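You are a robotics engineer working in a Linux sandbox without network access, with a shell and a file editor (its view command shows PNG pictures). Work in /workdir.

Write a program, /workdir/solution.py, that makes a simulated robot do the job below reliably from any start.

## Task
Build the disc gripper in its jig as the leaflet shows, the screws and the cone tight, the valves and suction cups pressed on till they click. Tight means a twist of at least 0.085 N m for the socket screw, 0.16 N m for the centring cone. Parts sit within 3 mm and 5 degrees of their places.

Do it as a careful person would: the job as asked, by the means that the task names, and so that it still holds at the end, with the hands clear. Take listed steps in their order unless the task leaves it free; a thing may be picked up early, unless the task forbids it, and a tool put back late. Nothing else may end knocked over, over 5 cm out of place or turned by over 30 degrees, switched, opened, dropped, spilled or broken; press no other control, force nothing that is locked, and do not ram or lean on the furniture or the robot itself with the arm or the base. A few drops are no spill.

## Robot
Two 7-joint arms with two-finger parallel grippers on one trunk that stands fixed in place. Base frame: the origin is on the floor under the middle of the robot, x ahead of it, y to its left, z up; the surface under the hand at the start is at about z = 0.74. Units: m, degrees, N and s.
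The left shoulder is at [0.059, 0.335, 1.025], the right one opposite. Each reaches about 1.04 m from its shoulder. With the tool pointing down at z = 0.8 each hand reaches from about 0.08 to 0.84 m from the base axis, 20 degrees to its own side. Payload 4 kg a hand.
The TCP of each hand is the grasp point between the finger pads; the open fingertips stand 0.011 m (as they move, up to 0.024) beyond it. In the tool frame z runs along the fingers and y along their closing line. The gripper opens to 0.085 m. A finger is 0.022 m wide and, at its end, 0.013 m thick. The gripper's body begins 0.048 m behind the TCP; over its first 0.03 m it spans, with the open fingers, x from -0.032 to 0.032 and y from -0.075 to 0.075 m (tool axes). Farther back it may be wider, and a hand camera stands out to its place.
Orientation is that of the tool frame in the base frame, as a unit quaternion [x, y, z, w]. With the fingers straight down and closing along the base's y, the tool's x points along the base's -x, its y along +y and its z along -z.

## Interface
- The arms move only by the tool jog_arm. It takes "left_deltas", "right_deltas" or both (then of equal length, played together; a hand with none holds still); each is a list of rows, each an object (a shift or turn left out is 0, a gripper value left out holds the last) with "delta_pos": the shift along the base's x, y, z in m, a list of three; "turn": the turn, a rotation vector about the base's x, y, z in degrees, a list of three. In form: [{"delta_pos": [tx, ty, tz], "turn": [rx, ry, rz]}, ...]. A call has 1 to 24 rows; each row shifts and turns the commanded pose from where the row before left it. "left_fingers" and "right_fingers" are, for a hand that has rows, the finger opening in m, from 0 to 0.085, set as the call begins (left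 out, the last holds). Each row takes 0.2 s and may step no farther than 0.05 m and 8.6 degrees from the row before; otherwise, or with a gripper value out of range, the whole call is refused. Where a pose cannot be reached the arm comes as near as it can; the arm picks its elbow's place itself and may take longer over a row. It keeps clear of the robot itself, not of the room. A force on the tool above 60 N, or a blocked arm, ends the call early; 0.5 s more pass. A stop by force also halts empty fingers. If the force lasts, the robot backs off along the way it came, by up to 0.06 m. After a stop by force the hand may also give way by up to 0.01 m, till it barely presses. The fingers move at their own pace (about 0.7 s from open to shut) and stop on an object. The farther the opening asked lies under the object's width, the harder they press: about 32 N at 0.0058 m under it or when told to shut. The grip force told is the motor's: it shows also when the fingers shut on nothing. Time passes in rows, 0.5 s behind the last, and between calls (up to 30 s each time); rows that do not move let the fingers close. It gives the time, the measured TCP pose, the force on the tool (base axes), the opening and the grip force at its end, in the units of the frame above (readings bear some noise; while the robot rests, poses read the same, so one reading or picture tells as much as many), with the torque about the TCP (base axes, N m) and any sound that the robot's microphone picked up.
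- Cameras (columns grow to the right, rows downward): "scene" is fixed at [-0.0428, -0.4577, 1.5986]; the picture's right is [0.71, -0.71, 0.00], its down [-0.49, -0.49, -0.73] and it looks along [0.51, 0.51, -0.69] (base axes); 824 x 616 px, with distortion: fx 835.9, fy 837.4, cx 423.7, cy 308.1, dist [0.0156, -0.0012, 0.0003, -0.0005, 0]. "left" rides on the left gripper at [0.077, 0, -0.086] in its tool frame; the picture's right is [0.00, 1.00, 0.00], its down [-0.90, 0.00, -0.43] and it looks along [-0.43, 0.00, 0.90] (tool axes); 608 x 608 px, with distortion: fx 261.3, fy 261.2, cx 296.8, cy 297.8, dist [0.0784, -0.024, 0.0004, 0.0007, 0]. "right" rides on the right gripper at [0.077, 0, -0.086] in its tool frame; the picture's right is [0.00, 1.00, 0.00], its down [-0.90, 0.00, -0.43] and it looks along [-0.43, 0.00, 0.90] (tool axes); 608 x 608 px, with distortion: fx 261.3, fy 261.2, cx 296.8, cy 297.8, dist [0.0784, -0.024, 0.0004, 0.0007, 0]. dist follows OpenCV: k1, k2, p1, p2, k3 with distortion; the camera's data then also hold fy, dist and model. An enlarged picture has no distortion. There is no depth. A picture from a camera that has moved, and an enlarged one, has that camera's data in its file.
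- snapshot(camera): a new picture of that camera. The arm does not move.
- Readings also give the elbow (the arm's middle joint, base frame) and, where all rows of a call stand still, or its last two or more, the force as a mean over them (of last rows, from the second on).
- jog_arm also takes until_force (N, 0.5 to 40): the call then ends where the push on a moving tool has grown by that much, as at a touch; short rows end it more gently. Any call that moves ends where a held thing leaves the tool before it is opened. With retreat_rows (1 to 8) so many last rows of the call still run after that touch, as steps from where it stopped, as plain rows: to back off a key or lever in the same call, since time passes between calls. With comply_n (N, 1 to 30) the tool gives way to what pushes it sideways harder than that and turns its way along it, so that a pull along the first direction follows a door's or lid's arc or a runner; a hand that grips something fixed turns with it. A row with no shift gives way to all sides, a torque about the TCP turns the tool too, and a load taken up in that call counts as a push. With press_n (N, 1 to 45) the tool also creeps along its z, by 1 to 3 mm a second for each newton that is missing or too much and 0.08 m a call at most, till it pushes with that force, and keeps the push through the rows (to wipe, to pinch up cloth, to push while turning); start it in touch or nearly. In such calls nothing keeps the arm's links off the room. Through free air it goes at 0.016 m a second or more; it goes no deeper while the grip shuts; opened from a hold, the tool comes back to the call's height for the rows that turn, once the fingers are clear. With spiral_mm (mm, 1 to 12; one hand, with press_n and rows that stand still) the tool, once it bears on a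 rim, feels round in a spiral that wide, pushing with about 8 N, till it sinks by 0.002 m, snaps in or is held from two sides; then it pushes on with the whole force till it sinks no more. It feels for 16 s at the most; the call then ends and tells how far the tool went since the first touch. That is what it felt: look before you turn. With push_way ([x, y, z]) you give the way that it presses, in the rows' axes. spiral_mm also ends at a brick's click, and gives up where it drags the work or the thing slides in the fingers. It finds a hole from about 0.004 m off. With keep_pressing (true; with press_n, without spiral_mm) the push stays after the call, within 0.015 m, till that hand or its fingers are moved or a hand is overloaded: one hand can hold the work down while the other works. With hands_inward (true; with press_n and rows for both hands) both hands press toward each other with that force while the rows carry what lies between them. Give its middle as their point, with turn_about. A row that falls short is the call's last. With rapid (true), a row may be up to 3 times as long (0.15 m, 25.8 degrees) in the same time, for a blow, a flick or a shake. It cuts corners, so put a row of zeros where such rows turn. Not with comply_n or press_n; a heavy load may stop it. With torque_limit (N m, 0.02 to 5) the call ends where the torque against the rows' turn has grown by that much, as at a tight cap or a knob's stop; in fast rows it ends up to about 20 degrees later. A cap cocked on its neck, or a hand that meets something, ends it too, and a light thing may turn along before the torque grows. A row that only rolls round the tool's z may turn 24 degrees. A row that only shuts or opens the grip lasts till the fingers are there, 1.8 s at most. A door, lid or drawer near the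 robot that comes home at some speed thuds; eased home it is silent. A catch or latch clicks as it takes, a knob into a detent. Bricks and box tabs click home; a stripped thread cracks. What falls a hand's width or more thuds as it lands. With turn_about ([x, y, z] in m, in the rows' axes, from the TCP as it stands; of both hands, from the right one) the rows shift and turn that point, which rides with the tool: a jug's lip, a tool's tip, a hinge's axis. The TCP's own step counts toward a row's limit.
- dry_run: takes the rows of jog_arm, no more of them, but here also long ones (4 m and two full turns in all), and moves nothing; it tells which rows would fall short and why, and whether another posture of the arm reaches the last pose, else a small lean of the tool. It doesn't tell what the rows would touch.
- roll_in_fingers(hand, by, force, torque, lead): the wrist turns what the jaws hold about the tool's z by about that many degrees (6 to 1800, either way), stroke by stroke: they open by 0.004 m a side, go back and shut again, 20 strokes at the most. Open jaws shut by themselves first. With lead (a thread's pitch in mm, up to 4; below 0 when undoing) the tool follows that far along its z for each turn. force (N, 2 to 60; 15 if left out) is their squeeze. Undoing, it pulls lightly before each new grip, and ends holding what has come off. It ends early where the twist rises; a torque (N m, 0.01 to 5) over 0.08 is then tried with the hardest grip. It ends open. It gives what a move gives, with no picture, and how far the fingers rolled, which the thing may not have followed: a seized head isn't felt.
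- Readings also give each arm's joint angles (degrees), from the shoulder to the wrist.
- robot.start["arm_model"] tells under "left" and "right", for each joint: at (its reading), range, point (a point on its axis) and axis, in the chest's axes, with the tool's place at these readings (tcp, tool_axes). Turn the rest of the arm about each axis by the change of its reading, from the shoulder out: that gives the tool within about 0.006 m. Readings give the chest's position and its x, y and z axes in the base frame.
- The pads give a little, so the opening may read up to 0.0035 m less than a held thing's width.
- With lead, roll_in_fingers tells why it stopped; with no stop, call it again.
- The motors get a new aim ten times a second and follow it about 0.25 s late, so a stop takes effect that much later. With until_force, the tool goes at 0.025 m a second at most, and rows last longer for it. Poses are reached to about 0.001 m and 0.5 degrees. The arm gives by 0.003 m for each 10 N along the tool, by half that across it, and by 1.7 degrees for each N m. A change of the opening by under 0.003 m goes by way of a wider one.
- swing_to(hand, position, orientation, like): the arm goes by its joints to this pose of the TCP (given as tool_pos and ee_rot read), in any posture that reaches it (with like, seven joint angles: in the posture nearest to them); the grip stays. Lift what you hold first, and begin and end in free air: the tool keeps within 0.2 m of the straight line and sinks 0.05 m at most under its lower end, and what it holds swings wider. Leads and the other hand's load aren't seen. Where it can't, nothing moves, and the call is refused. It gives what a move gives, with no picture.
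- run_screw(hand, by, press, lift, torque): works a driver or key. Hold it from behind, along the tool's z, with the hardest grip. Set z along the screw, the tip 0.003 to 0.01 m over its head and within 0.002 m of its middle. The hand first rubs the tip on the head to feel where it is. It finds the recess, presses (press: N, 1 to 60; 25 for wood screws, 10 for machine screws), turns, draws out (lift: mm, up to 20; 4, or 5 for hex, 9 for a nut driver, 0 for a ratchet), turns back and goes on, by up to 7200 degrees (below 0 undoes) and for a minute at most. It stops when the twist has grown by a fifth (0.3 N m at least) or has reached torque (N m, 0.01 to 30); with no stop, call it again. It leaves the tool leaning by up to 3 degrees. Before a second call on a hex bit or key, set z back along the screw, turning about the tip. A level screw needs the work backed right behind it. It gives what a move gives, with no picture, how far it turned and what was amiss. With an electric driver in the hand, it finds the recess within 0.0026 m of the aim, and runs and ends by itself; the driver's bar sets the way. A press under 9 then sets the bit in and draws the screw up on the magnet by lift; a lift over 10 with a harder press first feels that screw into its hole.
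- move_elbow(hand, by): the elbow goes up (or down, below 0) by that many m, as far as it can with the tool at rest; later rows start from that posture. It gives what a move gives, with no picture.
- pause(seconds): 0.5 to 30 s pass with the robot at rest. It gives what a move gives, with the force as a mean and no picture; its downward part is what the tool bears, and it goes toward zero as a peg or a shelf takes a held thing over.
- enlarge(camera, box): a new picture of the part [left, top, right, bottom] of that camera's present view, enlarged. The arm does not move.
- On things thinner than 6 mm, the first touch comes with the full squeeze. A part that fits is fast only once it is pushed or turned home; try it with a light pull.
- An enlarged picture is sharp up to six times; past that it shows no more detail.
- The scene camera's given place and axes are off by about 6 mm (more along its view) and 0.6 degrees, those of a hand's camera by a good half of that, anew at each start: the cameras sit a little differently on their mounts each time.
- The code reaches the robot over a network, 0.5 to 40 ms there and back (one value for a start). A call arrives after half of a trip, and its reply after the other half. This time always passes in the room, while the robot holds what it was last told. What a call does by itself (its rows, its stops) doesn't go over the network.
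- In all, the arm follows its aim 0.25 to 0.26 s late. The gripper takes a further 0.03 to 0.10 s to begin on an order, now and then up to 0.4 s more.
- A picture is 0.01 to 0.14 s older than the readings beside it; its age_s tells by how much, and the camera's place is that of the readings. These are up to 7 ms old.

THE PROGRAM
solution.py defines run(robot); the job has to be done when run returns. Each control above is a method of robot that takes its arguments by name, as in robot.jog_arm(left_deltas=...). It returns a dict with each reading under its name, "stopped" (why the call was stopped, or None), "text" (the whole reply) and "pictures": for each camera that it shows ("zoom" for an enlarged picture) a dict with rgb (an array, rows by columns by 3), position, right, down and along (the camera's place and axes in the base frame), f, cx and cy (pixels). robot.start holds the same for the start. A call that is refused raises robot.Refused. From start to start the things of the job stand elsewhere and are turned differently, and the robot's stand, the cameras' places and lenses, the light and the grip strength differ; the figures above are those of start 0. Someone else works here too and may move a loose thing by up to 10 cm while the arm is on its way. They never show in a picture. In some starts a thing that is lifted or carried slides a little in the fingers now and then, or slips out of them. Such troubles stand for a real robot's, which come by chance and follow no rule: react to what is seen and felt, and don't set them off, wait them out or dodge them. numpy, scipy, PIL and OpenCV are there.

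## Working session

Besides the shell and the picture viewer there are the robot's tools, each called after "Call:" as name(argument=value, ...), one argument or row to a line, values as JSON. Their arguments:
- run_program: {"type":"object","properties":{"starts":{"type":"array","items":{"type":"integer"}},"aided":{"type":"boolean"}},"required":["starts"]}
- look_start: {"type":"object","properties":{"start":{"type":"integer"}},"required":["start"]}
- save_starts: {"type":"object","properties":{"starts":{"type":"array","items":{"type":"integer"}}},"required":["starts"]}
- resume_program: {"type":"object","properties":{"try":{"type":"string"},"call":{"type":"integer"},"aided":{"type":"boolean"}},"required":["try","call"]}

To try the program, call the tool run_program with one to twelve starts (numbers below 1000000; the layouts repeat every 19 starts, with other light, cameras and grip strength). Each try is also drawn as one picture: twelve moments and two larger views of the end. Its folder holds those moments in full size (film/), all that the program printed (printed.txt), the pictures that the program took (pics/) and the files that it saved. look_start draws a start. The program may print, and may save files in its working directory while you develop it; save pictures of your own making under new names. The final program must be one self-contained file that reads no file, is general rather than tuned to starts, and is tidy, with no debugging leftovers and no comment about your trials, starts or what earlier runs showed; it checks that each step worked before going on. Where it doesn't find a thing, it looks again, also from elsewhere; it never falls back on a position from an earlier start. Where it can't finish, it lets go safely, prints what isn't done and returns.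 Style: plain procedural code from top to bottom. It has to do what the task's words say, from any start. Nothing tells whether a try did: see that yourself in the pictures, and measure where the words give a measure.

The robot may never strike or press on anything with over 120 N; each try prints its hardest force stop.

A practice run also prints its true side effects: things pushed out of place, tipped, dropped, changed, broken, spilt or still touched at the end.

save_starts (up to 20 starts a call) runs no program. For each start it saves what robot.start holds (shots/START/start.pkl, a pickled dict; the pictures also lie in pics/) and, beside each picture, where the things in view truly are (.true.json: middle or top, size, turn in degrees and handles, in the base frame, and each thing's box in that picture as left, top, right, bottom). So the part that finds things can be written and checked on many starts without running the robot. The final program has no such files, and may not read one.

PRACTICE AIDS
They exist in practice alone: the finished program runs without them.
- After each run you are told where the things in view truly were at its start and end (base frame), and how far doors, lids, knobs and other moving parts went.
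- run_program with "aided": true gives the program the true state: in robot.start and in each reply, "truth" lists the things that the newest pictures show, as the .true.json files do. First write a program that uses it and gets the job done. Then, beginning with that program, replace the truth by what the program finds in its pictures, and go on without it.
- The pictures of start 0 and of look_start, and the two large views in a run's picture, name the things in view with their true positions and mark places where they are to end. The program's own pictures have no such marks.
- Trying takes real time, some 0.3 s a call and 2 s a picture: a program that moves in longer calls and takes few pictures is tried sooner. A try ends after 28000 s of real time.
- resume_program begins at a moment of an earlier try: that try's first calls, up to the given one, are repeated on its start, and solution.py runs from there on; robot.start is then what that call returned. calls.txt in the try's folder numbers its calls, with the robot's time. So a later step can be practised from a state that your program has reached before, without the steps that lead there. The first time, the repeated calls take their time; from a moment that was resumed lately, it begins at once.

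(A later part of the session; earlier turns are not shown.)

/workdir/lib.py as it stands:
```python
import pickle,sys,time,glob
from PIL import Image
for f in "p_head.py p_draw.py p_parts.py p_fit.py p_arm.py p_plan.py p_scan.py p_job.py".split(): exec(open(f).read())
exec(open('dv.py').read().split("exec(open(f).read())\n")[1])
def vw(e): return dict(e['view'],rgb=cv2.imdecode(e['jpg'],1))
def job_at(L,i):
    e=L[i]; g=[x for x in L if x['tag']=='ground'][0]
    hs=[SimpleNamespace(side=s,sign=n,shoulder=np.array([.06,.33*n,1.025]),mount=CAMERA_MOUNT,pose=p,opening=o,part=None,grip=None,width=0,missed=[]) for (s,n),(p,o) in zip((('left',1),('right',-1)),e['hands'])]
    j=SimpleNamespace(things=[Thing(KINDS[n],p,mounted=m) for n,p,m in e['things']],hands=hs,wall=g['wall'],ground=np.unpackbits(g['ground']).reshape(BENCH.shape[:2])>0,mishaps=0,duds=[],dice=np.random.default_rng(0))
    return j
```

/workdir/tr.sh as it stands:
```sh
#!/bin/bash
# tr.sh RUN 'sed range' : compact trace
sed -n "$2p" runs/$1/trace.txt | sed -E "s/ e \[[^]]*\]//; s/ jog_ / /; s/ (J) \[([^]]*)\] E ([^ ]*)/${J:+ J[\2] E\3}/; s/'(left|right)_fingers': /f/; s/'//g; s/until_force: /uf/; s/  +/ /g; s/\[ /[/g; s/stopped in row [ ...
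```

```bash
cd /workdir && python3 rep.py 039_start87 039_start83 | cut -c1-1500; cat runs/039_start87/printed.txt | head -30
```

```text
039_start87 t=3510.7 scans 279 strokes 16/21 |block 
  !!#35 92.4 the block has slipped from the fingers <block 13 [597.1 -50.8 767.5] tilt 90 head -62 lv 0.74 area 3034 20.3> | None <=h block 90 ('right', 17.8, 0, 'left', 90, 'w', np.float64(55.0)) 0.4> <=h block 90 ('right', 15.1, -35, 'left', 0, 'w', np.float64(55.0)) 0.4> <block 16 [458.4 -76.4 767.9] tilt 90 head 135 lv 0.74 area 2579 23.4> | None <=h block 90 ('right', 16.0, -35, 'left', 0, 'w', np.float64(55.7)) 0.4> <block 19 [457.9 -73.2 775. ] tilt 0 head 81 lv 0.74 area 5713 40.3> | |plate |screw gscrew:30[0.1,0.4,6.5,-1.1,0.7,0.0]0.63 UNSEEN 
  !!#110 351.7 the screw has shifted in the fingers <screw 31 [461.3 -75.3 750.9] tilt 180 head -53 lv 0.74 area 109 1.5> | None <=h screw 180 ('left', 20.3, 0, 'left', 180, 'w', np.float64(9.8)) 2.1> SWING#123 <screw 33 [460.9 -77.1 751. ] tilt 0 head -85 lv 0.74 area 86 2.9> | spiral |(r,room 4.2,4.2,lean 12) mplate:41[-0.7,0.7,3.1]0.84 spiral mscrew:43[0.3,6.3,-1.7]0.63 mscrew:45[0.5,8.0,1.3]0.38 mscrew:47[0.9,5.9,-0.2]0.34 UNSEEN 
  !!#169 536.1 the screw does not stand where it was put |(l,room 3.6,3.6,lean 12) mscrew:53[4.2,-1.2,1.2]0.35 UNSEEN |(r,room 2.4,2.4,lean 12) mscrew:54[3.4,5.4,-1.2]0.08 UNSEEN | mscrew:55[3.7,6.8,-1.2]0.03 UNSEEN <screw 65 [715.7 14.4 744.3] tilt 83 head 0 lv 0.74 area 82 0.8> | None <=h screw 83 None 2.4> 
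  !!#213 625.8 the screw lies where no hand can get at it <screw 68 [713.3 25.1 744.3] tilt 83 head -80 lv 0.74 area 53 0.8> | None <=h screw 83 None 2.6> 
  !!#218 635.1 the screw lies where no hand can get at it <screw 74 [720.6 16.4 744.3] tilt 83 head 1 lv 0.74 area 78 0.8> | None <=h screw 83 None 2.0> 
  !!#231 664.5 the screw lies where no hand can get at it <screw 76 [713.1 18.1 750.9] tilt 180 head 85 lv 0.74 area 36 0.8> <screw 81 [724.1 15.7 744.3] tilt 83 head 179 lv 0.74 area 0 0.8> |(l,room 3.6,3.6,lean 12) mscrew:83[3.4,-3.7,1.3]0.29 UNSEEN |(r,room 2.4,2.4,lean 12) mscrew:84[5.4,5.2,-1.2]0.07 UNSEEN | mscrew:85[0.2,6.4,-1.2]0.12 UNSEEN <screw 95 [717. 15.9 744.3] tilt 83 head 0 lv 0.74 area 104 0.8> <screw 97 [717.4 15.6 744.3] tilt 83 head -179 lv 0.74 area 0 0.7> <screw 108 [722. 15.5 744.3] tilt 83 head 179 lv 0.74 area 0 0.9> <screw 110 [724.8 14.8 744.3] tilt 83 head 171 lv 0.74 area 0 0.9> <screw 114 [718.7 14.9 744.3] tilt 83 head -179 lv 0.74 area 0 0.8> |(l,room 3.6,3.6,lean 12) mscrew:117[0.0,-0.6,-1.2]0.38 UNSEEN |(r,room 2.4,2.4,lean 12) mscrew:118[2.6,7.9,-1.3]0.12 UNSEEN | mscrew:119[4.2,5.2,-1.3]0.07 UNSEEN SWING#327 <screw 129 [724. 16.2 744.3] tilt 83 head -179 lv 0.74 area 0 0.8> <screw 131 [717.1 18.1 744.3] tilt 83 head 10 lv 0.74 area 152 0.7> | None <=h screw 83 None 2.2> 
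  !!#350 882.4 the screw lies where no hand can get at it <screw 133 [716. 14.2 744.3] tilt 83 head -1 lv 0.74 area 78 0.8> | None <=h screw 83 None 2.5> 
  !!#353 889.7 the screw lies where no hand can get at it <screw 139 [720.9 15.3 744.3] tilt 83 head 180 lv 0.74 area 108 0.8> |(l,room 3.6,3.6,lean 12) mscrew:141[4.0,-0.9,-1.4]0.38 UNSEEN |(r,room 2.4,2.4,lean 12) mscrew:142[5.2,7.5,-1.1]0.08 UNSEEN | mscrew:143[3.3,6.7,-1.2]0.09 UNSEEN <screw 153 [720.9 15.2 744.3] tilt 83 head -179 lv 0.74 area 86 0.8> <screw 169 [720.8 13. 744.3] tilt 83 head -1 lv 0.74 area 84 0.5> | None <=h screw 83 None 1.2> 
  !!#430 1027.9 the screw lies where no hand can get at it <screw 171 [724.5 11.1 744.3] tilt 83 head 179 lv 0.74 area 109 0.5> | None <=h screw 83 None 1.3> 
  !!#433 1032.2 the screw lies where no hand can get at it <screw 177 [720.4 12.4 744.3] tilt 83 head -179 lv 0.74 area 0 0.5> |(l,room 3.6,3.6,lean 12) mscrew:180[-0.1,-0.6,-1.3]0.4 UNSEEN |(r,room 2.4,2.4,lean 12) mscrew:181[1.1,8.4,1.0]0.07 UNSEEN | mscrew:182[4.1,5.6,-1.1]0.11 UNSEEN SWING#461 SWING#483 <screw 192 [718.5 14.6 744.3] tilt 83 head -1 lv 0.74 area 85 0.5> <screw 194 [718.8 14.4 744.3] tilt 83 head -1 lv 0.74 area 153 0.5> <screw 209 [719.9 14.1 744.3] tilt 83 head -1 lv 0.74 area 87 0.5> | None <=h screw 83 None 1.3> 
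  !!#518 1188.0 the screw lies where no hand can get at it <screw 215 [725.3 13.6 744.3] tilt 83 head -180 lv 0.74 area 130 0.5> | None <=h screw 83 None 1.4> 
  !!#531 1213.9 the screw lies where no hand can get at it <screw 217 [718.3 20.7 744.3] tilt 83 head -89 lv 0.74 area 55 0.6> <screw 219 [725. 12.4 744.3] tilt 83 head 180 lv 0.74 area 0 0.5> <screw 222 [723.1 11.2 744.3] tilt 83 head 9 lv 0.74 area 132 0.5> |(l,room 3.6,3.6,lean 12) mscrew:226[0.8,6.6,0.4]0.3 UNSEEN |(r,room 2.4,2.4,lean 12) mscrew:227[4.7,7.0,-1.1]0.15 UNSEEN | mscrew:228[5.1,6.5,-1.3]0.12 UNSEEN SWING#561 SWING#582 <screw 249 [719. 12.9 744.3] tilt 83 head -1 lv 0.74 area 90 0.6> | None <=h screw 83 None 1.7> 
  !!#608 1351.3 the screw lies where no hand can get at it <screw 254 [716.7 14.6 744.3] tilt 83 head 160 lv 0.74 area 0 0.6> <screw 256 [718.6 12.3 744.3] tilt 83 head -1 lv 0.74 area 78 0.7> | None <=h screw 83 None 1.9> 
  !!#622 1379.2 the screw lies where no hand can get at it <screw 258 [721.2 15.5 744.3] tilt 83 head 170 lv 0.74 area 0 0.6> <screw 260 [724.3 13.9 744.3] tilt 83 head 180 lv 0.74 area 76 0.6> |(l,room 3.6,3.6,lean 12) mscrew:265[4.3,-2.4,-1.6]0.31 UNSEEN |(r,room 2.4,2.4,lean 12) mscrew:266[4.4,5.6,-1.2]0.04 UNSEEN | mscrew:267[3.0,6.3,-1.2]0.13 UNSEEN SWING#660 <screw 277 [717.4 13.8 744.3] tilt 83 head 170 lv 0.74 area 0 0.6> <screw 279 [721.6 16.7 744.3] tilt 83 head -179 lv 0.74 area 0 0.6> <screw 290 [723.2 15. 744.3] tilt 83 head 7 lv 0.74 area 111 0.7> | None <=h screw 83 None 2.1> 
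  !!#696 1518.1 the screw lies where no hand can get at it <screw 292 [719.7 15.6 744.3] tilt 83 head -1 lv 0.74 area 71 0.7> | None <=h screw 83 None 1.6> 
  !!#699 1524.6 the screw lies where no hand can get at it <screw 298 [721.3 15.1 744.3] tilt 83 head 180 lv 0.74 area 105 0.5> |(l,room 3.6,3.6,lean 12) mscrew:300[4.2,0.5,-1.4]0.36 UNSEEN |(r,room 2.4,2.4,lean 12) mscrew:301[1.8,6.0,-1.3]0.06 UNSEEN | mscrew:302[5.3,6.3,-1.1]0.12 UNSEEN <screw 312 [717.9 15.6 744.3] tilt 83 head 0 lv 0.74 area 95 0.8> <screw 314 [715.5 14.5 744.3] tilt 83 head -9 lv 0.74 area 127 0.8> SWING#765 <screw 329 [725.4 13.4 744.3] tilt 83 head -180 lv 0.74 area 115 0.9> | None <=h screw 83 None 2.0> 
  !!#779 1667.7 the screw lies where no hand can get at it <screw 331 [725.3 13.6 744.3] tilt 83 head -180 lv 0.74 area 97 0.7> | None <=h screw 83 None 2.1> 
  !!#782 1674.0 the screw lies where no hand can get at it SWING#792 <screw 337 [718.1 15.9 744.3] tilt 83 head 170 lv 0.74 area 0 0.8> |(l,room 0.9,0.9,lean 12) mscrew:340[4.5,-2.8,-1.2]0.34 UNSEEN |(r,room 2.4,2.4,lean 12) mscrew:341[0.1,7.7,1.0]0.06 UNSEEN | mscrew:342[3.4,6.8,-1.2]0.07 UNSEEN <screw 352 [720.8 16.6 744.3] tilt 83 head -179 lv 0.74 area 0 0.7> <screw 354 [719.8 17.1 744.3] tilt 83 head -180 lv 0.74 area 175 0.8> <screw 368 [717.4 12.1 744.3] tilt 83 head 172 lv 0.74 area 0 0.8> <screw 370 [721.2 14. 744.3] tilt 83 head -179 lv 0.74 area 98 0.8> | None <=h screw 83 None 2.3> 
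  !!#866 1833.7 the screw lies where no hand can get at it <screw 372 [717.7 15.5 750.9] tilt 180 head 66 lv 0.74 area 38 0.7> | None <=h screw 180 None 1.9> 
  !!#870 1846.8 the screw lies where no hand can get at it <screw 374 [721.8 15.1 744.3] tilt 83 head -180 lv 0.74 area 87 0.7> <screw 376 [717.3 17.2 744.3] tilt 83 head -158 lv 0.74 area 55 0.6> <screw 379 [724.9 14.2 744.3] tilt 83 head 180 lv 0.74 area 0 0.6> |(l,room 0.4,0.4,lean 0) mscrew:382[0.4,7.3,1.5]0.56 | None <=h screw 0 ('left', 4.2, 0, 'left', 0, 'w', np.float64(9.8)) 0.9> <screw 384 [450. -68.9 744.3] tilt 83 head -12 lv 0.74 area 179 1.1> | None <=h screw 83 ('right', 10.3, 45, 'left', 0, 'w', np.float64(9.8)) 0.3> mscrew:386[0.1,1.2,-3.2]0.6 <screw 387 [453.9 -69.5 751. ] tilt 0 head -103 lv 0.74 area 103 0.9> | <screw 389 [454.1 -69.1 751. ] tilt 0 head -96 lv 0.74 area 133 1.7> | 
  !!#936 1997.0 the screw is not between the fingers <screw 391 [510.1 -31.9 744.3] tilt 83 head 145 lv 0.74 area 245 1.2> | None <=h screw 83 ('right', 11.7, 15, 'left', 83, 'w', np.float64(22.6)) 0.3> <=h screw 83 ('left', 20.7, 0, 'left', 83, 'w', np.float64(22.6)) 0.2> <=h screw 83 ('left', 23.8, 0, 'left', 83, 'w', np.float64(22.6)) 0.2> <=h screw 83 ('left', 13.8, 0, 'left', 83, 'w', np.float64(9.7)) 0.2> <=h screw 83 ('right', 11.9, -35, 'left', 0, 'w', np.float64(9.7)) 0.2> <screw 394 [458.4 -72.1 744.3] tilt 83 head -79 lv 0.74 area 200 1.3> | None <=h screw 83 ('right', 12.5, -35, 'left', 0, 'w', np.float64(9.8)) 0.4> SWING#976 <screw 397 [453.5 -68.8 751. ] tilt 0 head -2 lv 0.74 area 108 1.3> | <screw 399 [456.7 -70.1 751. ] tilt 0 head 121 lv 0.74 area 108 2.4> | gscrew:401[-0.2,-0.7,-2.7,2.1,-0.8,0.0]0.83 spiral |key 
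  !!#1084 2389.4 the key has shifted in the fingers handle_428_[_-4.99___0.___107.08] handle_437_[_-0.31___0.___105.48] 
  !!#1139 2514.3 the key has shifted in the fingers handle_446_[__4.39___0.___107.23] handle_466_[__6.42___0.___109.94] handle_467_[__4._____0.___111.09] mrack:469[3.2,-1.4,2.3]0.79 mkey:470[-2.2,1.5,-3.2]0.86 |cone mcone:471[7.2,-1.2,1.0]0.84 |valve mvalve:476[5.3,1.0,-0.2]0.91 | spiral | | mvalve:488[-0.7,3.8,0.7]0.88 gvalve:489[-0.1,-0.0,3.0,0.2,-0.5,0.0]0.96 mplate:490[3.6,-0.3,-1.6]0.88 spiral |spring | gspring:498[-0.2,0.1,2.3,-0.1,-1.2,-0.0]0.75 | gspring:503[-0.1,0.1,-2.2,-0.1,-0.6,0.0]0.76 | gspring:508[0.1,0.0,1.9,0.0,0.4,0.0]0.8 |cup mcup:512[3.7,-2.0,0.9]0.96 gcup:513[-0.0,-0.3,-3.0,1.5,-0.1,-0.0]0.91 spiral | gcup:517[-0.0,0.2,-4.1,-0.2,-0.0,0.0]0.96 mplate:519[-1.7,0.6,-3.7]0.93 spiral | mcup:520[4.2,-1.5,2.8]0.92 gcup:521[-0.0,-0.1,-2.4,0.5,-0.0,0.0]0.9 | spiral
   low: mblock=0.58 mscrew=0.03 gscrew=0.63 mspring=0.55
039_start83 t=1840.6 scans 13 strokes 17/23 SWING#21 |spring mspring:11[3.3,-0.5,-1.6]0.65 <spring 12 [524.3 52. 751. ] tilt 0 head 89 lv 0.74 area 210 0.8> |block SWING#49 mblock:14[-0.3,-3.9,-1.3]0.9 |plate(r,room 22.6,22.6,lean 12) gplate:19[3.3,-0.0,-0.6,0.0,-0.1,0.3]0.89 mblock:20[-3.6,-0.4,3.5]0.98 |screw spiral |(r,room 3.8,3.8,lean 12) gscrew:28[-0.4,-0.6,-2.1,1.7,0.4,0.0]0.86 spiral mscrew:31[-0.1,0.0,-3.2]0.85 |key mkey:32[-5.9,-3.6,-0.4]0.38 handle_57_[__0.83___0.___106.48] mplate:58[1.1,3.2,-0.1]0.82 
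  !!#284 780.6 the key has shifted in the fingers handle_77_[_-3.56___0.___113.11] handle_95_[_-0.29___0.___111.75] handle_96_[__0.22___0.___112.03] |cone mcone:100[4.9,-2.1,-2.7]0.81 spiral |valve mvalve:105[7.0,-0.1,2.9]0.89 mplate:107[3.8,1.9,1.1]0.89 spiral | mvalve:109[4.7,-0.6,-0.9]0.99 gvalve:110[-0.0,-0.0,-2.6,0.1,-0.1,0.0]0.98 mplate:112[1.5,-0.0,3.5]0.91 spiral p30 | | mvalve:117[6.0,-1.6,-0.5]0.93 |spring | | | mspring:136[3.6,2.5,-2.4]0.63 |cup gcup:142[-0.0,0.0,3.7,-0.0,-0.1,-0.0]0.95 mplate:143[0.6,4.8,-1.8]0.82 spiral p30 p40 
  !!#576 1591.9 the cup does not click home <cup 145 [531.1 59.6 751. ] tilt 0 head -23 lv 0.74 area 1081 1.9> | mplate:150[2.5,-0.3,-0.8]0.46 UNSEEN spiral | gcup:152[-0.1,0.2,2.3,-1.2,-0.4,-0.0]0.96 spiral | mplate:157[3.2,0.2,-0.1]0.78 spiral p30 p40 | mcup:159[-3.0,-0.8,-0.1]0.04 UNSEEN 
  !!#647 1779.7 the cup is not where it was <cup 160 [807.5 -231.3 751. ] tilt 0 head -4 lv 0.74 area 1655 1.0> |(r,room 10.9,10.9,lean 12) mplate:165[1.8,-0.9,1.3]0.6 UNSEEN
   low: mspring=0.59 mplate=0.46 mkey=0.38 mcup=0.04
Trying again, as the block has slipped from the fingers.
Trying again, as the screw has shifted in the fingers.
Trying again, as the screw does not stand where it was put.
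Trying again, as the screw lies where no hand can get at it.
Trying again, as the screw lies where no hand can get at it.
Trying again, as the screw lies where no hand can get at it.
Trying again, as the screw lies where no hand can get at it.
Trying again, as the screw lies where no hand can get at it.
Trying again, as the screw lies where no hand can get at it.
Trying again, as the screw lies where no hand can get at it.
Trying again, as the screw lies where no hand can get at it.
Trying again, as the screw lies where no hand can get at it.
Trying again, as the screw lies where no hand can get at it.
Trying again, as the screw lies where no hand can get at it.
Trying again, as the screw lies where no hand can get at it.
Trying again, as the screw lies where no hand can get at it.
Trying again, as the screw lies where no hand can get at it.
Trying again, as the screw lies where no hand can get at it.
Trying again, as the screw lies where no hand can get at it.
Trying again, as the screw lies where no hand can get at it.
Trying again, as the screw is not between the fingers.
Trying again, as the key has shifted in the fingers.
Trying again, as the key has shifted in the fingers.
```

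```bash
cd /workdir && cat sv.py dv.py | head -60; grep -n "#15[0-9] \|#16[0-9] " runs/039_start87/trace.txt | head -1; 
```

```text
# sv.py RUN:i RUN:j ... : show logged views with overlay
exec(open('lib.py').read())
ims=[]; C={}
for a in sys.argv[1:]:
    if ':' in a: r,a=a.split(':'); L=C.setdefault(r,None) or logs(r); C[r]=L
    e=L[int(a)]; v=vw(e); o=[]
    if 'hand' in e and 'pose' in e: o=[(KINDS[n].drawing,p) for n,p in e['things'] if np.linalg.norm(p[:2,3]-e['pose'][:2,3])<.13]+[(hand_shapes(e['opening']),e['hand'])]
    im=overlay(v,[(KEY_TIP if e['tag']=='tip' else SCREW_HEAD if e['tag']=='head' else KINDS[e['kind']].drawing,e['pose'])] if 'pose' in e else [],others=o); cv2.putText(im,f"{r[4:]}:{a} {e['tag']}",(3,20),0,.7,(255,255,0),2); ims.append(im)
c=min(len(ims),3 if len(ims)<7 else 4); show(ims,c,w=450 if c==3 else 340 if c==4 else 600)
import pickle,sys,time,glob
from PIL import Image
for f in ['p_head.py','p_draw.py','p_fit.py']: exec(open(f).read())
np.set_printoptions(precision=2,suppress=True,linewidth=170)
MOUNT0=pose_of([0.0766,0,-0.0866],np.array([[0,1,0],[-.9026,0,-.4305],[-.4305,0,.9026]]).T)
def mkview(e,mount=MOUNT0):
    c=e['cam']; p,R=e['cmd'][e['h']]
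    tool=pose_of(p+0.35*(np.array(e['rd'][e['h']+'_tool_pos'])-p),R)
    return dict(rgb=c['rgb'],f=c['f'],centre=np.array([c['cx'],c['cy']]),pose=tool@mount,tool=tool)
def logs(n): return pickle.load(open(f'runs/{n}/log.pkl','rb'))
def overlay(v,items,scale=1,gamma=0.7,others=()):
    im=(255*(v['rgb']/255.)**gamma).astype(np.uint8)
    im=cv2.resize(im,None,fx=scale,fy=scale,interpolation=cv2.INTER_CUBIC)
    for d,p in items:
        pts,_=seen_edges(v,d,p,others,5/(v['f']*MM/np.linalg.norm(p[:3,3]-v['pose'][:3,3])))
        for u in (project(v,transform(p,pts))+0.5)*scale-0.5: cv2.circle(im,(int(u[0]*16),int(u[1]*16)),10,(255,0,255),-1,cv2.LINE_AA,4)
    return im
def show(ims,cols,out='/tmp/a.png',w=None):
    ims=[cv2.resize(i,(w,w),interpolation=cv2.INTER_AREA) if w else i for i in ims]
    while len(ims)%cols: ims.append(ims[0]*0)
    Image.fromarray(np.vstack([np.hstack(ims[i:i+cols]) for i in range(0,len(ims),cols)])).save(out)
def tri(obs):
    A=np.zeros((3,3));b=np.zeros(3)
    for v,uv in obs:
        d=unit(ray_to_height(v,uv,0)-v['pose'][:3,3]); M=np.eye(3)-np.outer(d,d); A+=M; b+=M@v['pose'][:3,3]
    return np.linalg.solve(A,b)
170:#150 477.6 r jog_ {'until_force': 6} [ 585.5 -158.2  802.4] y-90 e [ 0.6  1.9 -0.5] F [0.3, -0.2, -0.6] T [0.02, -0.04, 0.02] J [8, 55, -31, 76, 40, 66, 41] E 1.2706 o 0.0227 0.1 
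```

```bash
cd /workdir && n=$(grep -n "grip screw 39" runs/039_start87/trace.txt | cut -d: -f1); W=230 ./tr.sh 039_start87 $((n-8)),$((n+28)) T; python3 sv.py 039_start87:39 41 43 45 47 65 382
```

```text
sed: invalid option -- '8'
Usage: sed [OPTION]... {script-only-if-no-other-script} [input-file]...

  -n, --quiet, --silent
                 suppress automatic printing of pattern space
      --debug
                 annotate program execution
  -e script, --expression=script
                 add the script to the commands to be executed
  -f script-file, --file=script-file
                 add the contents of script-file to the commands to be executed
  --follow-symlinks
                 follow symlinks when processing in place
  -i[SUFFIX], --in-place[=SUFFIX]
                 edit files in place (makes backup if SUFFIX supplied)
  -l N, --line-length=N
                 specify the desired line-wrap length for the 'l' command
  --posix
                 disable all GNU extensions.
  -E, -r, --regexp-extended
                 use extended regular expressions in the script
                 (for portability use POSIX -E).
  -s, --separate
                 consider files as separate rather than as a single,
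                 continuous long stream.
      --sandbox
                 operate in sandbox mode (disable e/r/w commands).
  -u, --unbuffered
                 load minimal amounts of data from the input files and flush
                 the output buffers more often
  -z, --null-data
                 separate lines by NUL characters
      --help     display this help and exit
      --version  output version information and exit

If no -e, --expression, -f, or --file option is given, then the first
non-option argument is taken as the sed script to interpret.  All
remaining arguments are names of input files; if no input files are
specified, then the standard input is read.

GNU sed home page: <https://www.gnu.org/software/sed/>.
General help using GNU software: <https://www.gnu.org/gethelp/>.
```

```bash
cd /workdir && W=260 ./tr.sh 039_start87 170,200 T
```

```text
#150 477.6 r {uf6} [585.5 -158.2 802.4] y-90 F [0.3, -0.2, -0.6] T [0.02, -0.04, 0.02] o 0.0227 0.1 
#151 480.2 r {uf3} [585.5 -158.3 798.9] y-90 F [-1.3, 0.1, 1.1] T [-0.03, 0.04, 0.0] o 0.0227 0.7 [TOUCH]
#152 481.0 r [586.7 -158.2 800.7] y-90 F [0.7, 0.5, 0.6] T [0.01, -0.02, 0.0] o 0.0227 0.0 
#153 482.7 r {f0.0} [586.7 -158.2 800.7] y-90 F [-0.2, -0.7, 0.0] T [-0.02, 0.01, 0.0] o 0.0096 22.9 
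#154 484.7 r [587.4 -157.9 845.5] y-90 F [-0.5, -0.2, 0.6] T [0.0, -0.01, -0.03] o 0.0096 22.7 
#155 488.0 r [468.7 4.8 891.1] y-90 F [0.3, -0.8, -0.2] T [0.0, 0.01, -0.03] o 0.0096 22.5 
 grip screw 40 [0. -0.1 0.5 0.2 -0.3 0. ] [5.3 -0.1 36.1] 0.9 
 measure plate 41 [-0.7 0.7 3.1 0. 0. 0.2] [467.1 71.4 804.4] 0.84 
#158 495.9 r [467.2 55.2 857.9] y-90 F [1.3, 0.4, -0.2] T [0.02, 0.01, 0.01] o 0.0096 22.6 
 measure plate 42 [0.4 0.7 -0.5 0. 0. -0.1] [467.5 72.1 803.9] 0.86 
#160 501.5 r [467.6 55.9 857.3] y-90 F [0.0, 0.6, 0.0] T [-0.04, -0.02, -0.03] o 0.0096 22.6 
#161 503.7 r {uf4} [467.5 56. 846.4] y-90 F [-0.4, -0.6, -0.1] T [0.01, 0.0, 0.01] o 0.0096 22.9 [TOUCH]
#162 520.8 r {press_n: 8, spiral_mm: 4} [473.6 53. 836.3] y-90 F [-2.3, 3.3, 8.1] T [0.1, 0.09, -0.01] o 0.0096 22.9 [went: [0.0045, -0.0024, -0.0098]]
 depth [6.1 -2.9 -3.1 0.6 0.1 -0. ]
#163 523.0 r {f0.018} [473.6 53. 836.3] y-90 F [-0.5, 0.2, -0.2] T [0.0, -0.01, 0.03] o 0.0185 0.1 
#164 524.8 r [471.8 50.7 875.8] y-90 F [-0.7, 0.2, -0.6] T [0.04, 0.01, -0.02] o 0.0185 0.0 
 measure screw 43 [0.3 6.3 -1.7 0. 0. -0. ] [467.9 60.5 802.2] 0.63 
#166 528.3 r [471.8 50.7 890.9] y-140 F [0.1, 1.1, -0.2] T [-0.01, -0.02, 0.0] o 0.0185 0.1 
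 measure plate 44 [0.8 -0.4 -1.8 -0. 0. -0.2] [468.3 71.7 802.1] 0.86 
 measure screw 45 [0.5 8. 1.3 0. -0. 0. ] [468.3 60.3 800.4] 0.38 
#169 536.1 r [471.9 50.6 906. ] y-90 F [-0.5, -0.2, -0.5] T [0.04, 0.03, -0.01] o 0.0185 0.0 
 measure plate 46 [-0.5 0.6 0.8 -0.1 0. -0. ] [467.8 72.3 802.9] 0.79 
 measure screw 47 [0.9 5.9 -0.2 -0. -0. 0. ] [467.8 53.3 801.3] 0.34 UNSEEN
!! TROUBLE the screw does not stand where it was put
#172 542.9 r [472. 50.6 951. ] y-90 F [0.0, -0.5, 0.1] T [-0.01, -0.01, 0.01] o 0.0185 0.0 
#173 546.9 r [400. -530. 980.] y-75 F [0.0, 0.7, 0.6] T [-0.01, 0.0, -0.02] o 0.0185 0.2 
#174 551.1 l [379.5 70.3 1095. ] y180 F [-0.2, -0.2, 0.6] T [-0.01, -0.02, 0.0] o 0.0184 0.0 
 scan 48 0.4 + [] - [] cut 0
#176 553.6 l [539.6 70.2 1095. ] y180 F [-0.1, -0.6, 0.8] T [0.03, -0.01, 0.01] o 0.0184 0.0 
 scan 49 0.4 + [] - [] cut 0
#178 556.2 l [379.5 230.2 1095. ] y180 F [0.8, 0.2, 1.2] T [0.01, 0.01, 0.03] o 0.0184 0.0 
```

View /tmp/a.png

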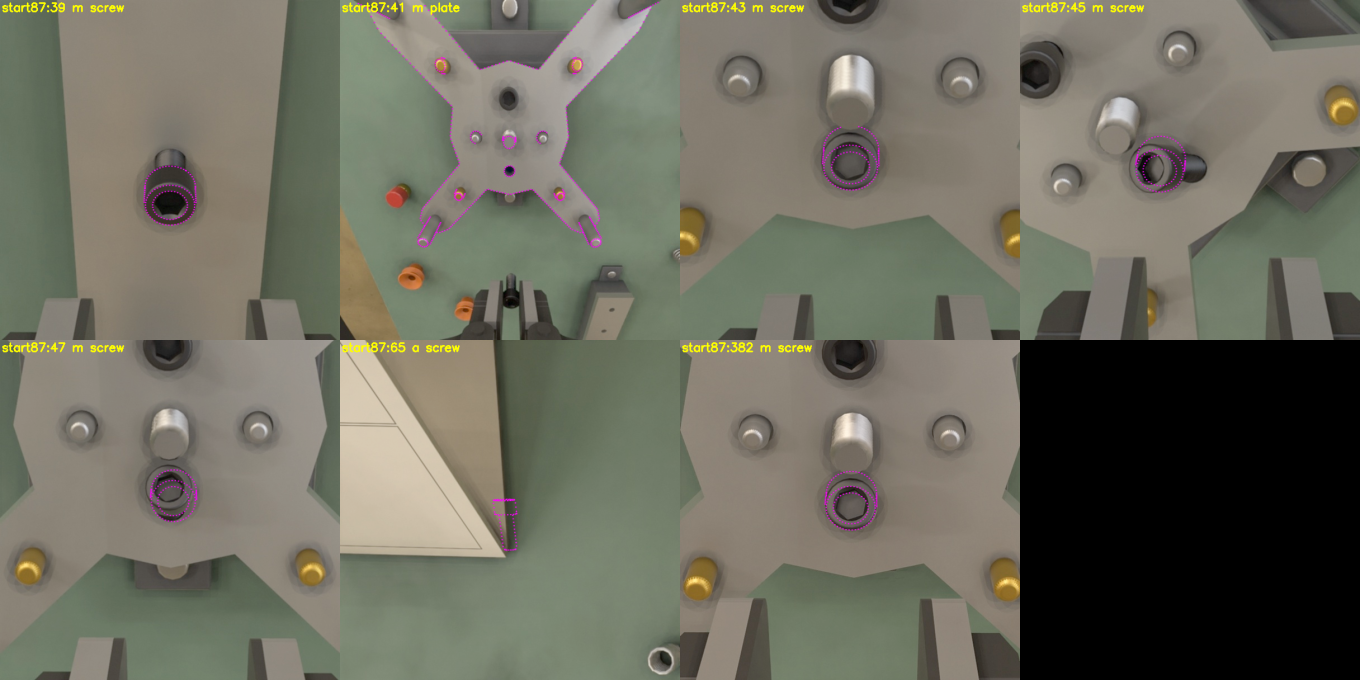

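```bash
cd /workdir && n=$(grep -n "grip cup 142" runs/039_start83/trace.txt | cut -d: -f1); W=220 ./tr.sh 039_start83 $n,$((n+16)) T; n=$(grep -n "measure plate 157" runs/039_start83/trace.txt | cut -d: -f1); W=220 ./tr.sh 039_start83 $((n-2)),$((n+14)) T; n=$(grep -n "grip cup" runs/039_start84/trace.txt | tail -1| cut -d: -f1); W=220 ./tr.sh 039_start84 $((n)),$((n+12)) T;  n=$(grep -n "grip cup" runs/036_start79/trace.txt | sed -n 3p| cut -d: -f1); W=220 ./tr.sh 036_start79 $((n)),$((n+14)) T
```

```text
 grip cup 142 [-0. 0. 3.7 -0. -0.1 -0. ] [1.4 0.1 30.7] 0.95 
 measure plate 143 [0.6 4.8 -1.8 -0.1 0. 0.2] [617.9 -77.1 803.2] 0.82 
#568 1567.1 r [565.1 -129. 883.8] y-136 F [0.1, -0.4, 0.5] T [-0.02, 0.0, 0.02] o 0.0239 28.4 
 measure plate 144 [1.6 -2.1 1.4 -0.1 0. 0. ] [619.5 -79.1 804.6] 0.89 
#570 1571.3 r [566.7 -131.1 885.2] y-135 F [0.0, -0.4, -0.3] T [-0.05, -0.06, 0.0] o 0.0239 28.5 
#571 1573.8 r {uf4} [566.8 -131.1 872.3] y-135 F [-0.3, -0.2, 0.5] T [0.01, 0.01, -0.02] o 0.0239 28.4 [TOUCH]
#572 1583.4 r {press_n: 8, spiral_mm: 4} [570.7 -128.9 858.4] y-135 F [0.9, -0.3, 1.2] T [0.01, -0.06, 0.0] o 0.0239 28.4 [went: [0.0032, 0.0024, -0.0127], it sank and bears again, or is held from two sides; ]
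 depth [3.9 2.2 -8.9 -0.5 0.4 0.2]
#573 1585.5 r {press_n: 12} [571.1 -129. 858. ] y-135 F [-3.0, -1.1, 11.2] T [-0.02, 0.17, 0.02] o 0.0239 29.0 
#574 1587.7 r {press_n: 20} [571.9 -128.3 855.9] y-135 F [-1.1, -0.8, 18.4] T [-0.08, 0.18, -0.01] o 0.0239 29.0 
#575 1589.8 r {press_n: 30} [573.2 -127.5 852.5] y-135 F [-6.0, -3.1, 30.3] T [0.08, 0.1, 0.02] o 0.0239 29.0 
#576 1591.9 r {press_n: 40} [574.4 -127.9 832.2] y-135 F [-2.8, 0.1, 30.7] T [-0.02, 0.05, 0.0] o 0.0239 28.9 
!! TROUBLE the cup does not click home
 depth [7.6 3.2 -35.1 -0. -0.6 0. ]
#577 1593.9 r [570.5 -129.1 856.3] y-135 F [0.2, -0.1, 0.3] T [0.04, -0.03, 0.03] o 0.0237 28.9 
#578 1600.4 r [527.6 60.1 834.2] y-15 F [0.2, -0.2, 0.1] T [0.0, 0.04, -0.05] o 0.0237 29.0 
#579 1601.5 r [527.8 60.1 798.3] y-15 F [0.0, -0.4, -0.6] T [-0.02, -0.01, -0.04] o 0.0237 28.7 
#632 1738.5 r [530.5 -168.1 917.3] y-134 F [-0.2, -0.5, -0.5] T [0.0, -0.01, 0.02] o 0.0251 29.1 
 grip cup 156 [0. 0.8 -1.3 -2.8 0. -0. ] [1.4 0.8 26. ] 0.94 
 measure plate 157 [3.2 0.2 -0.1 -0. -0. -0.1] [620.9 -79.8 802.8] 0.78 
#635 1746.2 r [569.3 -132.9 878.7] y-134 F [-0.5, 1.0, 0.4] T [0.01, -0.03, 0.0] o 0.0251 28.6 
 measure plate 158 [-0.6 2.4 -0.5 0. -0. 0.2] [620.2 -77.4 802.3] 0.79 
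#637 1751.2 r [568.8 -130.7 878.2] y-134 F [-0.6, -0.8, 0.2] T [0.0, 0.02, 0.0] o 0.0251 28.9 
#638 1753.6 r {uf4} [568.9 -130.6 868.1] y-134 F [0.8, -0.1, 0.7] T [0.04, -0.03, 0.0] o 0.0251 28.0 [TOUCH]
#639 1760.9 r {press_n: 8, spiral_mm: 4} [564.3 -135.6 857.4] y-134 F [0.7, 0.8, 1.7] T [0.08, -0.08, 0.02] o 0.0242 29.0 [went: [-0.0025, -0.0029, -0.0098], it sank and bears again, or is held from two sides; ]
 depth [-4.6 -5. -2.7 -0.4 0.3 -0.1]
#640 1763.0 r {press_n: 12} [566.1 -136.6 854.8] y-135 F [-3.2, -1.4, 13.0] T [0.08, -0.02, -0.02] o 0.0242 28.4 
#641 1765.2 r {press_n: 20} [564.1 -137.4 853.8] y-135 F [-5.1, -1.7, 20.9] T [0.0, 0.09, 0.01] o 0.0242 28.9 
#642 1767.3 r {press_n: 30} [564.6 -135.8 847.4] y-135 F [-7.5, -4.5, 24.0] T [0.0, 0.08, -0.02] o 0.0239 28.5 
#643 1769.4 r {press_n: 40} [565.6 -134.9 818.4] y-135 F [-4.5, 0.2, 22.5] T [-0.08, -0.19, -0.01] o 0.023 28.4 [heard: snap]
 depth [-3.3 -4.3 -41.7 -0.5 -0.3 -0.2]
#644 1772.0 r {f0.033} [565.6 -134.9 818.4] y-135 F [0.4, 0.0, 0.7] T [0.0, -0.01, 0.0] o 0.0327 0.1 
#645 1773.7 r [563.7 -137.6 847.9] y-135 F [1.0, -0.2, -0.4] T [0.0, 0.01, -0.01] o 0.0327 0.1 
== cup (right, 9.4, 9.4, 0) 0.2
 grip cup 156 [-0.9 0.1 1.9 -0.2 -0.5 -0. ] [-8.1 0.1 31.5] 0.76 
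 measure plate 157 [-0.4 -0.6 1.3 -0. -0. 0.1] [518. 20.8 803.7] 0.86 
#619 1655.7 l [470.8 -28.5 883.1] y30 F [-0.4, 0.9, -0.7] T [0.01, -0.02, 0.0] o 0.0248 35.9 
 measure plate 158 [-0.3 -1.5 -0.5 -0. -0. -0.3] [517.7 19.3 803.2] 0.86 
#621 1660.5 l [470.2 -29.7 882.6] y30 F [-0.3, -0.2, -0.1] T [-0.01, 0.04, 0.01] o 0.0248 35.9 
#622 1663.7 l {uf4} [470.1 -29.7 860.6] y30 F [-1.3, -0.7, 3.0] T [0.01, 0.02, 0.0] o 0.0248 36.2 
 depth [-0. -0. -4. -0. 0. -0.]
#623 1665.8 l {press_n: 12} [469.2 -32.7 858.1] y29 F [-4.1, -1.8, 11.6] T [-0.01, 0.09, 0.01] o 0.0248 35.7 
#624 1667.9 l {press_n: 20} [468.2 -34.1 857.1] y29 F [-5.6, -0.8, 19.5] T [0.01, 0.15, 0.02] o 0.0248 35.9 
#625 1670.0 l {press_n: 30} [467.8 -34.9 856. ] y29 F [-8.7, -0.7, 30.3] T [0.14, 0.23, -0.02] o 0.0248 36.1 
#626 1672.2 l {press_n: 40} [466.7 -34.9 845.7] y29 F [-9.8, -0.3, 38.1] T [0.19, 0.46, 0.03] o 0.0243 35.8 [heard: snap]
 depth [-3.4 -5.2 -18.9 -0.6 0.4 -0.3]
#627 1675.1 l {f0.033} [466.7 -34.9 845.7] y29 F [-0.4, -0.1, 0.8] T [0.0, 0.02, -0.01] o 0.0329 0.1 
 grip cup 152 [-0. -0.1 -2.1 0.6 -0.1 -0. ] [-1.4 -0.1 28.7] 0.93 
 measure plate 153 [0.6 -1.7 -0.2 -0. -0. -0.3] [569.2 -81.2 802.7] 0.74 
#606 1630.7 r [621.4 -28.9 877.5] y-135 F [0.4, -0.8, 0.4] T [0.0, 0.01, 0.03] o 0.0248 35.3 
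 measure plate 154 [2.3 4.6 0.3 -0. -0. -0.2] [569.2 -81.2 802.7] 0.41 UNSEEN
 offset [-1.54 -1.97 0. ]
#608 1636.2 r [620. -30.9 877.4] y-135 F [-0.2, -0.2, -0.6] T [0.01, 0.01, 0.0] o 0.0248 35.7 
#609 1638.3 r {uf4} [620. -30.9 868.1] y-135 F [1.1, 0.2, 1.8] T [0.05, -0.01, 0.03] o 0.0248 36.0 [TOUCH]
#610 1649.0 r {press_n: 8, spiral_mm: 4} [618.1 -32.2 857.3] y-135 F [-0.7, -0.6, 2.0] T [-0.03, 0.03, 0.0] o 0.0248 35.5 [went: [-0.0029, -0.0021, -0.0118], it sank and bears again, or is held from two sides; ]
 depth [-3.4 -3.3 -2.3 0.2 -0.4 0.1]
#611 1651.1 r {press_n: 12} [619. -30.5 856.1] y-135 F [-1.2, -1.6, 11.7] T [0.01, 0.04, 0.03] o 0.0248 35.7 
#612 1653.3 r {press_n: 20} [620. -29.9 853.3] y-135 F [-1.9, -1.4, 18.7] T [0.07, 0.05, -0.02] o 0.0248 36.0 
#613 1655.4 r {press_n: 30} [621.7 -29. 851.5] y-135 F [-3.0, -1.6, 28.4] T [0.04, 0.07, 0.06] o 0.0248 35.4 
#614 1657.6 r {press_n: 40} [623.4 -29.7 840.4] y-135 F [-5.6, -3.7, 37.4] T [-0.08, 0.17, -0.03] o 0.0247 35.9 
!! TROUBLE the cup does not click home
 depth [1.9 -0.8 -19.2 0.9 -1.4 -0.1]
```

```bash
cd /workdir && python3 sv.py 039_start83:142 143 144 150 157 158
```

```text
(no output)
```

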